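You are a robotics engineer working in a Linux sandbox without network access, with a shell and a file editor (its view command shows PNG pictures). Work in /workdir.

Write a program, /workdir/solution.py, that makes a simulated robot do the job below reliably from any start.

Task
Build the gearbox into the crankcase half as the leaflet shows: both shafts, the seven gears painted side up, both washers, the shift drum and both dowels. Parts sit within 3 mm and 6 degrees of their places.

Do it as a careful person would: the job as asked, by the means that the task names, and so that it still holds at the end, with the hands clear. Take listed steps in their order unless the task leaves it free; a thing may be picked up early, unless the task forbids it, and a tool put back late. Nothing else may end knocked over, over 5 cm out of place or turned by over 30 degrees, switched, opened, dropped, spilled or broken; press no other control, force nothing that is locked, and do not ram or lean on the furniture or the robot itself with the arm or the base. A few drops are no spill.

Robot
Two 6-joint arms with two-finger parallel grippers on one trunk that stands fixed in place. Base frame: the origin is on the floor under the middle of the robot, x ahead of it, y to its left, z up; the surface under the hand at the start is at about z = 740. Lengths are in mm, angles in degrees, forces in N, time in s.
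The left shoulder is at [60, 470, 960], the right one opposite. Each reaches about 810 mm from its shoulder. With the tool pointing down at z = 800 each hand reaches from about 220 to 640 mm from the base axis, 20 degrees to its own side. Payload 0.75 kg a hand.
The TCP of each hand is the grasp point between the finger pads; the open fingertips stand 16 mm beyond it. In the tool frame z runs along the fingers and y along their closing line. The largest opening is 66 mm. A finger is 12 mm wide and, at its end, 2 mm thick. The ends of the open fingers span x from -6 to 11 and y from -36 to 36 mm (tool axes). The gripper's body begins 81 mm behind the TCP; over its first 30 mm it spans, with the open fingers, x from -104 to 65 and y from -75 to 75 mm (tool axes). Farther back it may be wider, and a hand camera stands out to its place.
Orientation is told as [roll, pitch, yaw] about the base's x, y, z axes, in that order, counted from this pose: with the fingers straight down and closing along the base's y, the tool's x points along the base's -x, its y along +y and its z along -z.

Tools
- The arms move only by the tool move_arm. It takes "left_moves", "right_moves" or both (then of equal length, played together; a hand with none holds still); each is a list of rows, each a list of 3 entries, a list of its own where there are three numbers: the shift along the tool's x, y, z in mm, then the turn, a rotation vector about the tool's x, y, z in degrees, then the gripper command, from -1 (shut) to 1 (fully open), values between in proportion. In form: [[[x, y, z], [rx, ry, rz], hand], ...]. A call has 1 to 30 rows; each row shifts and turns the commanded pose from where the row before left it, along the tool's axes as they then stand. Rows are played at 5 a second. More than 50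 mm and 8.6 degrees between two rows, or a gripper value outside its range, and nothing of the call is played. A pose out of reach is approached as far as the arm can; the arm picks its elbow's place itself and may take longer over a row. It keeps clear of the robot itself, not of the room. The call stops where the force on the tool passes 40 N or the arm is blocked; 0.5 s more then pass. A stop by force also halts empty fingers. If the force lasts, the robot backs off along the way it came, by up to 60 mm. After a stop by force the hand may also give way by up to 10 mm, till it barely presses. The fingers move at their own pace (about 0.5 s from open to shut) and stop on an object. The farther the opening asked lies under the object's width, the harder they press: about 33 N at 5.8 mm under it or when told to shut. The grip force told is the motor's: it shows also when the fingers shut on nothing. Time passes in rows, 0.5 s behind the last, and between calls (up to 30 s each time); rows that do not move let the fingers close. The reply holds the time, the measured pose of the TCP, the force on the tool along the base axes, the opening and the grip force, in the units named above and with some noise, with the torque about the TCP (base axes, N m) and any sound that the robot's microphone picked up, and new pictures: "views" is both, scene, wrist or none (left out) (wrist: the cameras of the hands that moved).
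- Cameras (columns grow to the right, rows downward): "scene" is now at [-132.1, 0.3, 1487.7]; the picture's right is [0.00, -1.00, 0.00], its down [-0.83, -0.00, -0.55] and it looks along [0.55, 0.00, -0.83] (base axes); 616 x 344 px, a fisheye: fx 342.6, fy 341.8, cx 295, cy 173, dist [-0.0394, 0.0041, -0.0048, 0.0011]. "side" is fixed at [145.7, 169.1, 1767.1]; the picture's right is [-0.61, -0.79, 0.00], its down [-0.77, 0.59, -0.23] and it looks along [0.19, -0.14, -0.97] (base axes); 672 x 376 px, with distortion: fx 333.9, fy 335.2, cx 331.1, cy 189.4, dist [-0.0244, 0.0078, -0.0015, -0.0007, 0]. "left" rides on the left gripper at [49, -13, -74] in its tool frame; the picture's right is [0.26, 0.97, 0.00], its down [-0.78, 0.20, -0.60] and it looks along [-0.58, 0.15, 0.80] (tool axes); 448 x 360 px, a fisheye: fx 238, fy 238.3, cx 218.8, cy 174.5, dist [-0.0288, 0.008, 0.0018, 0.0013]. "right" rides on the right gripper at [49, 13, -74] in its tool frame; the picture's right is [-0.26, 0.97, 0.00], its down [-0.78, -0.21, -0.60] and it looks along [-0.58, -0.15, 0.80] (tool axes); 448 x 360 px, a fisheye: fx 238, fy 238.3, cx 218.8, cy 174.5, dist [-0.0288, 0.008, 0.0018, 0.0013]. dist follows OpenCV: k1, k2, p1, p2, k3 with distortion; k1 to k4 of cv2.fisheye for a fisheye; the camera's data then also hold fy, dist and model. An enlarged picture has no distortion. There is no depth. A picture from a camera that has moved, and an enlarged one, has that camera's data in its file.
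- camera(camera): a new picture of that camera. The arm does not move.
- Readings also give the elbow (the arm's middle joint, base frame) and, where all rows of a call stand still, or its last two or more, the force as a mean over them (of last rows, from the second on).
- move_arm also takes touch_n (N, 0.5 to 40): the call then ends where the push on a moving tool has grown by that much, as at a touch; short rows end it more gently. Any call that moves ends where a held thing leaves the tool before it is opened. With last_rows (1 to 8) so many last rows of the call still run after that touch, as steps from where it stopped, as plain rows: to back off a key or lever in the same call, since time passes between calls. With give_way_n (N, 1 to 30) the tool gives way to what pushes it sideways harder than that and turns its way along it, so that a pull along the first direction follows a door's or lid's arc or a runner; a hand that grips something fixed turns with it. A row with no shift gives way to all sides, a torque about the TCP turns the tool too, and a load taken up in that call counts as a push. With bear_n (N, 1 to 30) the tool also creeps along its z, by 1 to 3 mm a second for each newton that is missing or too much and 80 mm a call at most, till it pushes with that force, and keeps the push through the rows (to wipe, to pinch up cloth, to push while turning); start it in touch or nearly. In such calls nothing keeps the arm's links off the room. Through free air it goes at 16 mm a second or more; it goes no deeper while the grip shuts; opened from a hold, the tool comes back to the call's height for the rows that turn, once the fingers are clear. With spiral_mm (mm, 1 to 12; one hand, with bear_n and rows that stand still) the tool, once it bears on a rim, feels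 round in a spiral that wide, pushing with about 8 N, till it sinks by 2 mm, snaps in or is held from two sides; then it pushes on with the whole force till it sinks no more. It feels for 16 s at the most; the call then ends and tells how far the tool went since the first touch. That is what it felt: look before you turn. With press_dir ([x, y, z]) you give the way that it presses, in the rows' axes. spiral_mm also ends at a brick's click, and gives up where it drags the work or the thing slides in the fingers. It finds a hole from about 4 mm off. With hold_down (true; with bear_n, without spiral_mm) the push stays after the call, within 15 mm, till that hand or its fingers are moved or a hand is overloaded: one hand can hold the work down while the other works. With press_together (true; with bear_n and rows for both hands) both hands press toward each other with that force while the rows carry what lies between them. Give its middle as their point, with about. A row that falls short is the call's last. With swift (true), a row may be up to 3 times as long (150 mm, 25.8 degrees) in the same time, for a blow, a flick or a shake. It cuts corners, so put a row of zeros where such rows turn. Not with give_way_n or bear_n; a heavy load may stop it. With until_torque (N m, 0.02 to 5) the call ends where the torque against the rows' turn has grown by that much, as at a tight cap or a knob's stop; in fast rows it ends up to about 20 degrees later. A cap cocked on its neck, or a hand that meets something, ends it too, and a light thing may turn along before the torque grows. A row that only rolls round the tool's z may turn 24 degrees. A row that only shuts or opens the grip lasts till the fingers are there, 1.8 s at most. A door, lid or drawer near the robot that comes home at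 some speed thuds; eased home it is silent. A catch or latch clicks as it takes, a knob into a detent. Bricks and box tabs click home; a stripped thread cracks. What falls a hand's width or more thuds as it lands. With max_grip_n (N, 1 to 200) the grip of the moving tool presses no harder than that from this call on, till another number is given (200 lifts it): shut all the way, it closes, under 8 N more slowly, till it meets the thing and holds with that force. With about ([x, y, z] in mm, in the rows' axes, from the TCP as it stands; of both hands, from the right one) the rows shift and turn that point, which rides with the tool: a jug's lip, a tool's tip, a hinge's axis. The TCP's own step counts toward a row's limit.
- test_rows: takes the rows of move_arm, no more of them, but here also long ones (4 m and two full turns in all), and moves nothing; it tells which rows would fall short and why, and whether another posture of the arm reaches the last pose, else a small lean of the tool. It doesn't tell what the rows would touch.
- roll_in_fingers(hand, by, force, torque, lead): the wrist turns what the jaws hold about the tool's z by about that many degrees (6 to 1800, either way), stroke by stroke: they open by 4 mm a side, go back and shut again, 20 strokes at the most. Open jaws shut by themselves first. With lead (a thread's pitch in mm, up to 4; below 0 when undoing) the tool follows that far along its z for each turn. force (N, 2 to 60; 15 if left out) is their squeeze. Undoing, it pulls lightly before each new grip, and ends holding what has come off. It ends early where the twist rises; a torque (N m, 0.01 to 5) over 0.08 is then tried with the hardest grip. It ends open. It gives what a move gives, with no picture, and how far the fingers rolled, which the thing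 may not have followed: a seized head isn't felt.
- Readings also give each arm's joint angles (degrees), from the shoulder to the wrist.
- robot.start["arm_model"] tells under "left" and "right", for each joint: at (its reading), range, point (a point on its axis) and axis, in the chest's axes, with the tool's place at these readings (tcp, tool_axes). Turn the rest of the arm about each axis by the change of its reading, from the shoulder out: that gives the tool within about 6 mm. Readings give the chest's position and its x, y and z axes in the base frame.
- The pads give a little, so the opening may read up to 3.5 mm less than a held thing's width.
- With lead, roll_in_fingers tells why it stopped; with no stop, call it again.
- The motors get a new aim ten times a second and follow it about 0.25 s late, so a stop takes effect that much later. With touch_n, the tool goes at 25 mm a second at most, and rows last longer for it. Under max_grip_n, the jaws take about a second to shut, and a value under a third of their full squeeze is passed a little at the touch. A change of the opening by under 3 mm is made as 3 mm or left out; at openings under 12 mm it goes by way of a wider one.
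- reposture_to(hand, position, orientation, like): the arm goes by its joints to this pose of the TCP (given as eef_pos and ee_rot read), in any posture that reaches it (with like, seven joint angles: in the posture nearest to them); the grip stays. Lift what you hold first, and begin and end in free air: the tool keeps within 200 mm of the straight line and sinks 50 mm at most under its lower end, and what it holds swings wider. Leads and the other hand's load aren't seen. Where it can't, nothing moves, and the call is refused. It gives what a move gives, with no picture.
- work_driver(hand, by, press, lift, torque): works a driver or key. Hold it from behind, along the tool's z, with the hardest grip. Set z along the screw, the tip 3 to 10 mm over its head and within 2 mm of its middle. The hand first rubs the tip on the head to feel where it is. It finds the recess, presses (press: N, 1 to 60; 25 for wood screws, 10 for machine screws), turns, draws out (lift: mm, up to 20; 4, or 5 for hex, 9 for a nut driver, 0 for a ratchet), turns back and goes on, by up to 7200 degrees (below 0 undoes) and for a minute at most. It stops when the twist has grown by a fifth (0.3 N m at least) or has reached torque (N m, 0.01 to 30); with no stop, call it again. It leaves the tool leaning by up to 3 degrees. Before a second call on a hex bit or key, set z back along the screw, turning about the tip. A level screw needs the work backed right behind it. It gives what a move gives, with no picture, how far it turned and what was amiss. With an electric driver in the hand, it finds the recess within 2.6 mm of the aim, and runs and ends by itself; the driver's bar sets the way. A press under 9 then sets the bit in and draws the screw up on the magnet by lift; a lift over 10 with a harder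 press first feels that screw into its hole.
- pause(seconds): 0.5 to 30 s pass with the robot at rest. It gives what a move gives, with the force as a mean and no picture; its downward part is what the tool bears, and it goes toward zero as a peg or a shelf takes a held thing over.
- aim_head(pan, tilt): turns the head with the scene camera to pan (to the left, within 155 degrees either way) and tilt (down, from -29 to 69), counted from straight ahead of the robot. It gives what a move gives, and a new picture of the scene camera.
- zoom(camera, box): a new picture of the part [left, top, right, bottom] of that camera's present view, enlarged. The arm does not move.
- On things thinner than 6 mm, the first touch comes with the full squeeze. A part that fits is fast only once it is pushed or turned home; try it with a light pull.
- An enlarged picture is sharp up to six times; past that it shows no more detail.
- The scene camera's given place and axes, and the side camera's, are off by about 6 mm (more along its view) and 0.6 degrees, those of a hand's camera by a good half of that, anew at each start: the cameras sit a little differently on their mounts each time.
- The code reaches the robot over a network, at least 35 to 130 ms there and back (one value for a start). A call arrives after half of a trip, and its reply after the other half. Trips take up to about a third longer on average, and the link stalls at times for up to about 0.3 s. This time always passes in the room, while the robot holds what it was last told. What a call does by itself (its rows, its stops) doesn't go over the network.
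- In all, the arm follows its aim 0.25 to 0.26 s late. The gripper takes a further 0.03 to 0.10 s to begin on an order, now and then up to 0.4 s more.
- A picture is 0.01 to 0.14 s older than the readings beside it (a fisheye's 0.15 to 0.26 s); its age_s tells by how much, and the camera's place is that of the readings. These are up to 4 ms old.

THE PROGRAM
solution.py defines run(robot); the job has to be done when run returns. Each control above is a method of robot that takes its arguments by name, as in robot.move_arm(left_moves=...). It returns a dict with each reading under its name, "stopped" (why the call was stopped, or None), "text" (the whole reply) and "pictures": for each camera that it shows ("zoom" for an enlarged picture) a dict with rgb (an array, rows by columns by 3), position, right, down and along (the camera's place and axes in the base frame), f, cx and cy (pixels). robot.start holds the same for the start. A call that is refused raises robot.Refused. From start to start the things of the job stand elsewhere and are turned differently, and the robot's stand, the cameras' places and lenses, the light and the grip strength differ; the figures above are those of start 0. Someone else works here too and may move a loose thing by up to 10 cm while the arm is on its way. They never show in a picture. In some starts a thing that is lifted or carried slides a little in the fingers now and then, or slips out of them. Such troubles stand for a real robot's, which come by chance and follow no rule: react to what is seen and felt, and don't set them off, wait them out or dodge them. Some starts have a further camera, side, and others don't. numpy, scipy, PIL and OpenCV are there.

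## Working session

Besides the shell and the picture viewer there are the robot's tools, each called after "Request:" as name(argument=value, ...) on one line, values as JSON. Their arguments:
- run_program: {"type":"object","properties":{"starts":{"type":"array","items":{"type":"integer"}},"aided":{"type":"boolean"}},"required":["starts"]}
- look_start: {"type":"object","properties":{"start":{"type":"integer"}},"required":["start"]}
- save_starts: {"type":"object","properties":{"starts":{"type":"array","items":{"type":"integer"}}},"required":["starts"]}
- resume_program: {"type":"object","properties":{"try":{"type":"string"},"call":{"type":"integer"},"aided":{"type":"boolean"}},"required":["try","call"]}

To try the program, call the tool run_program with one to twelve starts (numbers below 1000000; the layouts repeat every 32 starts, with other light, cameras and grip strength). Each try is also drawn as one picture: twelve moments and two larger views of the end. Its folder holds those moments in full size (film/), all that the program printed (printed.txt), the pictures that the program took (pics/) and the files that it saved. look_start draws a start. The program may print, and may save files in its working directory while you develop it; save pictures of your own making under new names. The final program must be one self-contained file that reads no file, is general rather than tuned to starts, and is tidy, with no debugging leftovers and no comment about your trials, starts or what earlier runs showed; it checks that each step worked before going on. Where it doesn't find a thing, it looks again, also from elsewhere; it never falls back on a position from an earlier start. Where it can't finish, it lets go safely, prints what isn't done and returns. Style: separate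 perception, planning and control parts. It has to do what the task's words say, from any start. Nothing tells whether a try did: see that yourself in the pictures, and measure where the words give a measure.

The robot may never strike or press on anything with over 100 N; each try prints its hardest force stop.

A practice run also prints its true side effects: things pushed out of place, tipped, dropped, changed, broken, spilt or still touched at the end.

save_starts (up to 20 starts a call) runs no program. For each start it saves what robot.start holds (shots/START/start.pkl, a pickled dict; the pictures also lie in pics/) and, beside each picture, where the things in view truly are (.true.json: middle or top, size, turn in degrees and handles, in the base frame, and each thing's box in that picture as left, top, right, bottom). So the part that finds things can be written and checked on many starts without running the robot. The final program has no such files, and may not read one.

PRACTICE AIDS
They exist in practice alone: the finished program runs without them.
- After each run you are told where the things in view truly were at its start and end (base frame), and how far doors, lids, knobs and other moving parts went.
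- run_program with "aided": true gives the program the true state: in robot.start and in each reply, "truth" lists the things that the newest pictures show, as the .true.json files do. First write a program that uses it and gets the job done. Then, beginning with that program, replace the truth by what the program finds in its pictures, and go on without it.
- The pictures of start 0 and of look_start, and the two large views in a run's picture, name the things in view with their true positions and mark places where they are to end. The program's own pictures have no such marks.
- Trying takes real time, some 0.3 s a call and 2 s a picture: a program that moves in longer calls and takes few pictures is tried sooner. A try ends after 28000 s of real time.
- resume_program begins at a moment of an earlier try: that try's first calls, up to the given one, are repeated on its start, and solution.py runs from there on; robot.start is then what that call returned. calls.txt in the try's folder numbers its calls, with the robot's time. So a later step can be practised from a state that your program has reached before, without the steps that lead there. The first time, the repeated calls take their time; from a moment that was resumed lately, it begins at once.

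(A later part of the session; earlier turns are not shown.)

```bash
s=open('/workdir/src/40_planning.py').read()
a=s.index("        R = swing(-UP, gaze)"); b=s.index("        q = model.joints(tool)\n        if not within_limits(q, 5)")
s=s[:a]+"""        R = swing(-UP, gaze) @ about_z(rng.uniform(0, 360)) @ FINGERS_DOWN @ about_y(15)
        tool = Pose(target - gaze * rng.uniform(200, 300) - R @ model.mount.p, R)
"""+s[b:]
open('/workdir/src/40_planning.py','w').write(s)
E
cat > src/50_control.py <<'E'
# ======================================================================================
# Control
# ======================================================================================

class Trouble(Exception):
    """A step did not work out."""


class Halted(Trouble):
    """The robot ended a move before its last row."""


class Arm:
    """One arm. It brings the true tool where it is wanted, though the joints are soft and stick.

    A joint rests at its command less a lead. The lead is a bias, which is measured in free air,
    and a play whose sign is that of the joint's last motion."""

    def __init__(self, robot, hand):
        self.robot, self.hand = robot, hand
        self.take(robot.start)
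        self.command, self.bias, self.side = self.q, np.zeros(6), np.zeros(6)
        self.opening = OPEN
        self.stated_mount = self.reading.inverse() @ stated_pose(robot.start["pictures"][hand])
        self.model = ArmModel(hand, Pose(), self.stated_mount)

    def take(self, reply):
        R = Rotation.from_euler("xyz", reply[self.hand + "_ee_rot"], degrees=True).as_matrix()
        self.reading = Pose(reply[self.hand + "_eef_pos"], R @ FINGERS_DOWN)
        self.q = inverse(self.hand, self.reading)
        self.width = reply[self.hand + "_width"]
        self.force = np.array(reply[self.hand + "_wrist_force"])

    @property
    def tool(self):
        return self.model.tool(self.q)

    def play(self, q):
        reach = UPPER_ARM[2] * math.sin((q[1] + 11) * RAD) + FOREARM * math.sin((q[1] + q[2]) * RAD)
        return np.array([0.09, 0.2 + 0.0015 * reach, 0.08, 0.06, 0.08, 0.15])

    def send(self, commands, **options):
        """Commands these postures, one row each."""
        grip = float(np.clip(2 * self.opening / OPEN - 1, -1, 1))
        for first in range(0, len(commands), 30):
            batch = commands[first:first + 30]
            poses = [forward(self.hand, q)[0] for q in [self.command] + batch]
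            steps = [a.inverse() @ b for a, b in zip(poses, poses[1:])]
            rows = [[step.p.tolist(), turn_vector(step.R).tolist(), grip] for step in steps]
            reply = self.robot.move_arm(**{self.hand + "_moves": rows}, **options)
            self.take(reply)
            self.command = batch[-1]
            if reply["stopped"] or "out of reach" in reply["text"]:
                self.command, self.side = self.q, np.zeros(6)
                raise Halted(reply["stopped"] or "a pose was out of reach")

    def rows_between(self, start, end, pace):
        """Postures from one to another that lie near enough together to be rows."""
        count = 1
        while True:
            postures = np.linspace(start, end, count + 1)
            poses = [forward(self.hand, q)[0] for q in postures]
            steps = np.array([a.change_to(b) for a, b in zip(poses, poses[1:])])
            excess = max(norm(steps[:, :3], axis=1).max() / pace, norm(steps[:, 3:], axis=1).max() / 8)
            if excess <= 1:
                return list(postures[1:])
            count = max(count + 1, int(count * excess))

    def follow(self, postures, pace=40.0, still=0, push=np.zeros(6), free=True):
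        """Goes through these postures. push is added to the commands; in free air the bias is learnt."""
        commands, before, side = [self.command], self.q, self.side
        for q in postures:
            side = np.where(np.abs(q - before) > 0.02, np.sign(q - before), side)
            commands += self.rows_between(commands[-1], q + self.bias + side * self.play(q) + push, pace)
            before = q
        self.send(commands[1:] + commands[-1:] * still)
        self.side = side
        if free:
            self.bias += 0.8 * (self.command - self.q - side * self.play(self.q) - self.bias)

    def correction(self, aim, point, height_matters):
        """The joints' change that brings a point of the tool to where the aim has it.

        The stickiest joint is not turned back for a trifle; the others make up for it."""
        tool = self.tool
        miss = np.concatenate([aim.apply(point) - tool.apply(point), turn_vector(aim.R @ tool.R.T)])
        miss[3:] *= np.clip(1 - 0.3 / (norm(miss[3:]) + 1e-6), 0, 1)
        weights = np.array([10, 10, height_matters, 2.5, 2.5, 1.0])
        J = self.model.jacobian(self.q, tool.apply(point)) * weights[:, None]
        damping = np.full(6, 0.3)
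        move = np.linalg.solve(J.T @ J + np.diag(damping), J.T @ (miss * weights))
        if -0.35 < move[1] * self.side[1] < 0:
            damping[1] = 1e6
            move = np.linalg.solve(J.T @ J + np.diag(damping), J.T @ (miss * weights))
        return move

    def settle(self, aim, point, sideways=0.35, height=1.5, rounds=8):
        """Brings a point of the tool to where the aim has it, in free air; returns what is left."""
        for _ in range(rounds):
            miss = aim.apply(point) - self.tool.apply(point)
            if norm(miss[:2]) < sideways and abs(miss[2]) < height and angle_between(aim.axis, self.tool.axis) < 0.8:
                break
            self.follow([self.q + self.correction(aim, point, 2 / height)], pace=25)
        return aim.apply(point) - self.tool.apply(point)

    def lower(self, aim, point, step, limit, sway=lambda turn: np.zeros(3), turns=0):
        """Lowers the tool to the aim along an upright line, or till it pushes by `limit` mm of give.

        At the limit it tries `turns` sideways shifts. Returns the height that is left to go."""
        push, tried = np.zeros(6), 0
        for _ in range(60):
            left = self.tool.apply(point)[2] - aim.apply(point)[2]
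            give = -(self.model.jacobian(self.q, self.tool.apply(point)) @ push)[2]
            if left < 0.4 or (give >= limit and tried >= turns):
                break
            tried += give >= limit
            goal = aim.raised(max(0, left - step * (give < limit))).shifted(sway(tried))
            wanted = self.q + self.correction(goal, point, 4)
            self.follow([wanted], pace=25, push=push, free=False)
            push += 0.8 * (wanted - self.q)
        self.push = push
        return self.tool.apply(point)[2] - aim.apply(point)[2]

    def ease(self):
        """Takes the push off."""
        self.follow([self.q], free=False)

    def rise(self, height, pace=25.0):
        tool = self.tool
        postures = straight(self.model, tool, tool.raised(height), 8)
        if postures is None:
            postures = straight(self.model, tool, lifted(self.model, tool, tool.p[2] + height), 8)
        self.follow(postures, pace)

    def grip(self, opening):
        self.opening = opening
        self.send([self.command] * 3)

    def picture(self, box=None):
        """A view from the hand's camera, placed by the arm's model."""
        if box is None:
            picture = self.robot.camera(camera=self.hand)["pictures"][self.hand]
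        else:
            picture = self.robot.zoom(camera=self.hand, box=box)["pictures"]["zoom"]
        self.reading = stated_pose(picture) @ self.stated_mount.inverse()
        self.q = inverse(self.hand, self.reading)
        return View(picture, self.model.camera(self.q))


E
cat > src/60_job.py <<'E'
# ======================================================================================
# The job
# ======================================================================================

def box_round(view, points, least):
    """A square of the picture, within its frame, that holds these points."""
    pixels = view.project(points)
    low, high = pixels.min(0), pixels.max(0)
    half = min(max((high - low).max() / 2 + 6, least), view.size.min() / 2 - 1)
    middle = np.clip((low + high) / 2, half, view.size - 1 - half)
    return [int(v) for v in (*(middle - half), *(middle + half))]


class Job:
    def __init__(self, robot):
        self.robot = robot
        self.arms = {hand: Arm(robot, hand) for hand in SIDES}
        self.parts = gearbox()

    def relief(self, without=None):
        return self.bench.with_parts([part for part in self.parts if part is not without])

    def set_up(self):
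        for arm in self.arms.values():
            arm.follow([PARKED])
        picture = self.robot.aim_head(pan=0, tilt=52)["pictures"]["scene"]
        base = find_case(View(picture, stated_pose(picture))).pose.inverse()
        self.scene = View(picture, base @ stated_pose(picture))
        box = box_round(self.scene, CASE_EDGES.points, 60)
        close = View(self.robot.zoom(camera="scene", box=box)["pictures"]["zoom"], self.scene.pose)
        self.scene.pose = locate_camera([close], stiffness(10, 10, 15, 0.7, 0.7, 0.7)).pose
        self.bench = Relief.of_bench(base)
        for arm in self.arms.values():
            arm.model = ArmModel(arm.hand, base, arm.stated_mount)

    def travel(self, arm, q, part=None, held=None):
        points = gripper_points(arm.width)[::3]
        if part:
            points = np.vstack([points, held.apply(part.shape.hull)])
        postures = route(arm.model, self.relief(without=part), arm.q, q, points)
        if postures is None:
            raise Trouble("there is no free way")
        arm.follow(postures, pace=30 if part else 45, still=2)

    def use(self, arm):
        for other in self.arms.values():
            if other is not arm and np.abs(other.q - PARKED).max() > 10:
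                self.travel(other, PARKED)
        if arm and not arm.model.sightings:
            for _ in range(7):
                self.travel(arm, survey_posture(arm.model, self.relief(), arm.q))
                self.look(arm)

    def look(self, arm, part=None):
        """A picture from the hand's camera. Where the crankcase shows in it, the arm learns from it."""
        view = arm.picture()
        view.blockers = [Fingers(arm.tool, arm.width), *self.parts]
        doubt = arm.model.doubt(arm.q)
        loose = stiffness(20, 20, 20, 5, 5, 5)
        if np.sqrt(np.diag(doubt)[3:]).max() > 0.4:
            fit = search_camera(view, loose)
        else:
            fit = locate_camera([view], np.linalg.inv(doubt))
            guess, view.pose = view.pose, fit.pose
            fit = locate_camera([view], loose, (2, 1.5))
            view.pose = guess
        trace("look", arm.hand, fit.matched, fit.expected, view.pose.change_to(fit.pose))
        if fit.matched > 50 and fit.share > 0.5:
            arm.model.learn(arm.q, fit)
        view.pose = arm.model.camera(arm.q)
        view.blockers = [Fingers(arm.tool, arm.width), self.bench, *(p for p in self.parts if p is not part)]
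        return view

    def close_up(self, arm, view, part):
        skin = part.pose.apply(part.shape.hull)
        close = arm.picture(box_round(view, skin[view.framed(skin)], 40))
        close.blockers = view.blockers
        return close

    def measure(self, arm, part, span, **options):
        view = self.look(arm, part)
        fit = measure_resting([view], part.shape, part.pose, span, **options)
        first = fit
        part.pose, before = fit.pose, part.pose
        close = self.close_up(arm, view, part)
        fit = measure_resting([close], part.shape, fit.pose, 1.5, **options)
        part.pose = fit.pose
        trace("measure", part.name, first.matched, first.expected, fit.matched, fit.expected, fit.pose.p, fit.pose.axis, "moved", fit.pose.p - before.p)
        show(part, close, fit.pose)
        return fit

    def measure_held(self, arm, part, held):
        part.pose = arm.tool @ held
        view = self.look(arm, part)
        part.pose = arm.tool @ held
        close = self.close_up(arm, view, part)
        fit = measure_held([close], part.shape, arm.tool, arm.tool @ held, 3)
        now = arm.tool.inverse() @ fit.pose
        trace("held", part.name, fit.matched, fit.expected, "shift", now.p - held.p, "turn", turn_vector(swing(held.axis, now.axis)), "w", arm.width)
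        show(part, close, fit.pose)
        return now

    def plan(self, part):
        relief, best = self.relief(without=part), (np.inf, None)
        for held, width, cost in grasps(part.shape):
            for arm in self.arms.values():
                if cost >= best[0]:
                    continue
                pick = pick_stance(arm.model, relief, part, held, width)
                seat = pick and cost + pick.cost < best[0] and seat_stance(arm.model, relief, part, held, width)
                if seat and cost + pick.cost + seat.cost < best[0]:
                    best = (cost + pick.cost + seat.cost, (arm, held, width))
        trace("plan", part.name, best[0], best[1] and (best[1][0].hand, best[1][1].axis))
        if best[1] is None:
            raise Trouble("no grasp")
        return best[1]

    def pick(self, arm, part, held, width):
        relief = self.relief(without=part)
        stance = pick_stance(arm.model, relief, part, held, width)
        top = part.pose.apply(part.shape.hull)[:, 2].max() - stance.tool.apply(PINCH)[2]
        arm.opening = OPEN
        self.travel(arm, arm.model.joints(stance.tool.raised(max(top, 0) + HOVER)))
        before = part.pose
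        self.measure(arm, part, 12)
        aim = stance.tool.shifted(part.pose.p - before.p)
        arm.opening = stance.opening
        arm.settle(aim.raised(max(top, 0) + 14), PINCH, 1.0, 4)
        arm.follow(straight(arm.model, arm.tool, aim.raised(9), 10))
        miss = arm.settle(aim.raised(5), PINCH, 0.4, 2.5)
        left = arm.lower(aim.raised(-1 if part.shape is WASHER else 0), PINCH, 2.5, 7)
        held = arm.tool.inverse() @ part.pose
        trace("at part", miss, left, aim.apply(PINCH) - arm.tool.apply(PINCH), arm.force)
        arm.grip(0)
        trace("gripped", arm.width, aim.apply(PINCH) - arm.tool.apply(PINCH))
        held = arm.tool.inverse() @ part.pose
        held = held.shifted([0, -held.apply(UP * held.local(PINCH)[2])[1], 0])
        arm.rise(35)
        return self.measure_held(arm, part, held)

    def insert(self, arm, part, held, width):
        relief = self.relief(without=part)
        stance = seat_stance(arm.model, relief, part, held, width)
        low = (stance.tool @ held).p[2]
        self.travel(arm, arm.model.joints(stance.tool.raised(part.mouth - low + 25)), part, held)
        held = self.measure_held(arm, part, held)
        target = part.seat.p.copy()
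        if part.carrier:
            target[:2] = part.carrier.pose.along(part.carrier.shape.length)[:2]
        R = swing(stance.tool.R @ held.axis, UP) @ stance.tool.R
        aim = Pose(np.array([*target[:2], low]) - R @ held.p, R)
        depth = part.mouth - low
        arm.settle(aim.raised(depth + 10), held.p, 1.0, 3)
        miss = arm.settle(aim.raised(depth + 4), held.p, 0.3, 1.5)
        trace("over mouth", miss)
        left = arm.lower(aim.raised(max(0, depth - 6)), held.p, 2.5, 12, lambda k: about_z(137.5 * k) @ [0.5 * math.sqrt(k), 0, 0], 12)
        trace("entered", left, aim.apply(held.p) - arm.tool.apply(held.p), arm.force)
        left = arm.lower(aim.raised(-1), held.p, 5, 12, lambda k: about_z(137.5 * k) @ [0.4 * math.sqrt(k), 0, 0], 3)
        trace("down", left, aim.apply(held.p) - arm.tool.apply(held.p), arm.force)
        arm.ease()
        arm.grip(stance.opening)
        part.pose = Pose([*target[:2], part.seat.p[2]])
        top = max(part.mouth, part.pose.along(part.shape.length)[2])
        arm.rise(top - arm.tool.apply(PINCH)[2] + 25)
        arm.grip(OPEN)
        self.measure(arm, part, 2, tilt=1, lift=3)
        trace("seat miss", part.pose.p - part.seat.p)


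E
cat > dev/exp5.py <<'E'
def show(part, view, pose):
    REC.note('fit', part.name, view.pose.p, view.pose.R, pose.p, pose.R, view.project(visible_edges(part.shape, view, pose).points))
def true_poses(job, truth):
    T = {t['name']: np.array(t['centre']) for t in truth}
    O = T['main shaft'] * [1,1,0] + [-85.0, 188.8, 0]
    left = list(truth)
    for part in job.parts:
        key = {'gear': part.name.replace(' gear', ' marked gear'), 'washer': 'thrust washer', 'dowel': 'case dowel'}.get(part.name.split()[-1], part.name)
        c = [t for t in left if t['name'] == key]
        if not c: trace('no truth', part.name); continue
        t = max(c, key=lambda t: t['centre'][1]); left.remove(t)
        part.pose = Pose([*(np.array(t['centre']) - O)[:2], t['foot_top_z'][0]])
    return O
_follow = Arm.follow
def follow(s, postures, *a, **k):
    try: _follow(s, postures, *a, **k)
    finally: trace('    move', len(postures), s.tool.p, 'miss', s.model.tool(postures[-1]).p - s.tool.p, 'lead', s.command - s.q, 'F', s.force, 'w', s.width)
Arm.follow = follow
def main(robot):
    job = Job(robot); truth = robot.start['truth']; job.set_up()
    truth = list({(t['name'], tuple(t['centre'])): t for t in list(truth) + list(robot.truth)}.values())
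    true_poses(job, truth)
    job.bench.fill(rectangle(165, 420, -300, 160), 850); job.bench.fill(rectangle(230, 420, -300, 160), 1000)
    for part in job.parts:
        try:
            arm, held, width = job.plan(part); job.use(arm)
            held = job.pick(arm, part, held, width)
            job.insert(arm, part, held, width)
        except Trouble as e:
            trace('TROUBLE', e); print(part.name, e)
            if isinstance(e, Halted): return
    job.use(None)
E
cat > dev/mk.sh <<'E'
#!/bin/bash
cd /workdir; cat src/*.py dev/rec.py "$@" > solution.py; python3 -m py_compile solution.py && python3 -m pyflakes solution.py 2>/dev/null | head
E
chmod +x dev/mk.sh; dev/mk.sh dev/exp5.py; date
```

```text
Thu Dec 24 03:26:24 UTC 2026
```

Request:
run_program(starts=[0], aided=true)

```text
start 0: the program ran to its end; ended at 225 s after 167 calls; force stops 0; side effects: gb red is still touched; picture: runs/008_start0/film.png
truly, at the start (base frame, mm): main shaft middle [500.0, -205.0, 803.0], turned 90.0 degrees; countershaft middle [450.0, -255.0, 795.0], turned 90.0 degrees; red marked gear middle [456.0, 224.0, 748.0], turned 156.0 degrees; yellow marked gear middle [637.0, 203.0, 748.0], turned -73.0 degrees; green marked gear middle [419.0, 149.0, 748.0], turned -180.0 degrees; blue marked gear middle [269.0, -80.0, 748.0], turned -63.0 degrees; white marked gear middle [239.0, 162.0, 748.0], turned 0.0 degrees; orange marked gear middle [247.0, 27.0, 748.0], turned -61.0 degrees; purple marked gear middle [302.0, 195.0, 748.0], turned 158.0 degrees; thrust washer middle [282.0, -200.0, 748.0], turned 90.0 degrees; case dowel middle [282.0, -336.0, 750.0], turned 117.0 degrees; thrust washer middle [264.0, -293.0, 741.0], turned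 56.0 degrees; case dowel middle [366.0, -306.0, 750.0], turned 103.0 degrees; shift drum middle [232.0, -195.0, 785.0], turned 158.0 degrees; yellow bullet plug middle [324.0, -386.0, 746.0], turned 0.0 degrees; red bullet plug middle [252.0, -386.0, 746.0], turned 0.0 degrees
truly, at the end (base frame, mm): main shaft middle [415.0, -16.0, 825.0], turned 128.0 degrees; countershaft middle [415.0, -55.0, 817.0], turned 164.0 degrees; red marked gear middle [454.0, 225.0, 774.0], turned 155.0 degrees; yellow marked gear middle [637.0, 203.0, 748.0], turned -73.0 degrees; green marked gear middle [419.0, 149.0, 748.0], turned -180.0 degrees; blue marked gear middle [269.0, -80.0, 748.0], turned -63.0 degrees; white marked gear middle [239.0, 162.0, 748.0], turned 0.0 degrees; orange marked gear middle [247.0, 27.0, 748.0], turned -61.0 degrees; purple marked gear middle [302.0, 195.0, 748.0], turned 158.0 degrees; thrust washer middle [282.0, -200.0, 748.0], turned 90.0 degrees; case dowel middle [282.0, -336.0, 750.0], turned 117.0 degrees; thrust washer middle [264.0, -293.0, 741.0], turned 56.0 degrees; case dowel middle [366.0, -306.0, 750.0], turned 103.0 degrees; shift drum middle [232.0, -195.0, 785.0], turned 158.0 degrees; white bullet plug middle [288.0, -416.0, 746.0], turned 0.0 degrees; green bullet plug middle [360.0, -436.0, 746.0], turned 0.0 degrees
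Traceback (most recent call last):
  File "solution.py", line 1391, in run
    try: main(REC)
         ~~~~^^^^^
  File "solution.py", line 1421, in main
    job.insert(arm, part, held, width)
    ~~~~~~~~~~^^^^^^^^^^^^^^^^^^^^^^^^
  File "solution.py", line 1333, in insert
    low = (stance.tool @ held).p[2]
           ^^^^^^^^^^^
AttributeError: 'NoneType' object has no attribute 'tool'

calls 168 real 213 cpu 14
```

```bash
cd /workdir; ls -la . src dev | head -100; wc -l src/*.py dev/rec.py dev/exp5.py; cat dev/mk.sh
```

```text
.:
total 108
drwxr-xr-x 10 agent agent  4096 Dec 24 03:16 .
drwxr-xr-x 22 root  root   4096 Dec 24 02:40 ..
drwxr-xr-x  2 agent agent  4096 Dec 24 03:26 __pycache__
drwxr-xr-x  2 agent agent  4096 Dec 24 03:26 dev
drwxr-xr-x  2 agent agent  4096 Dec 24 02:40 pics
drwxr-xr-x  9 agent agent  4096 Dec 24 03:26 runs
drwxr-xr-x 34 agent agent  4096 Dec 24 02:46 shots
-rw-r--r--  1 agent agent 66133 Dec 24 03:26 solution.py
drwxr-xr-x  2 agent agent  4096 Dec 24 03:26 src
drwxr-xr-x  3 agent agent  4096 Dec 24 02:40 start0
drwxr-xr-x  2 agent agent  4096 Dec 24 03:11 view

dev:
total 473676
drwxr-xr-x  2 agent agent      4096 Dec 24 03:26 .
drwxr-xr-x 10 agent agent      4096 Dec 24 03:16 ..
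-rw-r--r--  1 agent agent      3637 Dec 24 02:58 ba.py
-rw-r--r--  1 agent agent 234415230 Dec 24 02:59 ba0.pkl
-rw-r--r--  1 agent agent 250475698 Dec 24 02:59 ba1.pkl
-rw-r--r--  1 agent agent       804 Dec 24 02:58 boot.pkl
-rw-r--r--  1 agent agent      1272 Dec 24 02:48 exp1.py
-rw-r--r--  1 agent agent      1660 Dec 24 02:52 exp2.py
-rw-r--r--  1 agent agent      1652 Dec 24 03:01 exp3.py
-rw-r--r--  1 agent agent      5619 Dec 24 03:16 exp4.py
-rw-r--r--  1 agent agent      1712 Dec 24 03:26 exp5.py
-rw-r--r--  1 agent agent      1728 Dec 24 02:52 kin.py
-rwxr-xr-x  1 agent agent       157 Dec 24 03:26 mk.sh
-rw-r--r--  1 agent agent       557 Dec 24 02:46 mont.py
-rw-r--r--  1 agent agent       599 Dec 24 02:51 mt.py
-rw-r--r--  1 agent agent      1439 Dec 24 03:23 off.py
-rw-r--r--  1 agent agent      1611 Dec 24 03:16 rec.py
-rw-r--r--  1 agent agent       407 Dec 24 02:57 t1.py
-rw-r--r--  1 agent agent       637 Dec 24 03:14 t10.py
-rw-r--r--  1 agent agent      3730 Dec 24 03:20 t11.py
-rw-r--r--  1 agent agent      1183 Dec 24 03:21 t12.py
-rw-r--r--  1 agent agent      1087 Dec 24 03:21 t13.py
-rw-r--r--  1 agent agent       976 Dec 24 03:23 t14.py
-rw-r--r--  1 agent agent      2589 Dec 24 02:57 t2.py
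-rw-r--r--  1 agent agent      4099 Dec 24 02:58 t3.py
-rw-r--r--  1 agent agent      2155 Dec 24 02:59 t4.py
-rw-r--r--  1 agent agent      2444 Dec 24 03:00 t5.py
-rw-r--r--  1 agent agent      1377 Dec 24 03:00 t6.py
-rw-r--r--  1 agent agent      1662 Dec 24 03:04 t7.py
-rw-r--r--  1 agent agent      2057 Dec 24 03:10 t8.py
-rw-r--r--  1 agent agent       682 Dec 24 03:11 t9.py
-rw-r--r--  1 agent agent       545 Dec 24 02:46 truths.py
-rw-r--r--  1 agent agent      2477 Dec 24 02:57 vis0.py
-rw-r--r--  1 agent agent      3096 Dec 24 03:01 xbase.py

src:
total 92
drwxr-xr-x  2 agent agent  4096 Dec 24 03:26 .
drwxr-xr-x 10 agent agent  4096 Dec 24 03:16 ..
-rw-r--r--  1 agent agent   614 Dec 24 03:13 00_head.py
-rw-r--r--  1 agent agent  4846 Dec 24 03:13 10_geometry.py
-rw-r--r--  1 agent agent  4152 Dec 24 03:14 20_models.py
-rw-r--r--  1 agent agent  9645 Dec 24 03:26 22_parts.py
-rw-r--r--  1 agent agent  3645 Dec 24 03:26 24_bench.py
-rw-r--r--  1 agent agent 14340 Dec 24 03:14 30_perception.py
-rw-r--r--  1 agent agent  3039 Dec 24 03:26 32_partfit.py
-rw-r--r--  1 agent agent  7083 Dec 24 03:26 40_planning.py
-rw-r--r--  1 agent agent  7152 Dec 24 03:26 50_control.py
-rw-r--r--  1 agent agent  8294 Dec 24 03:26 60_job.py
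   16 src/00_head.py
  149 src/10_geometry.py
   86 src/20_models.py
  192 src/22_parts.py
   84 src/24_bench.py
  294 src/30_perception.py
   60 src/32_partfit.py
  159 src/40_planning.py
  149 src/50_control.py
  169 src/60_job.py
   35 dev/rec.py
   32 dev/exp5.py
 1425 total
#!/bin/bash
cd /workdir; cat src/*.py dev/rec.py "$@" > solution.py; python3 -m py_compile solution.py && python3 -m pyflakes solution.py 2>/dev/null | head
```

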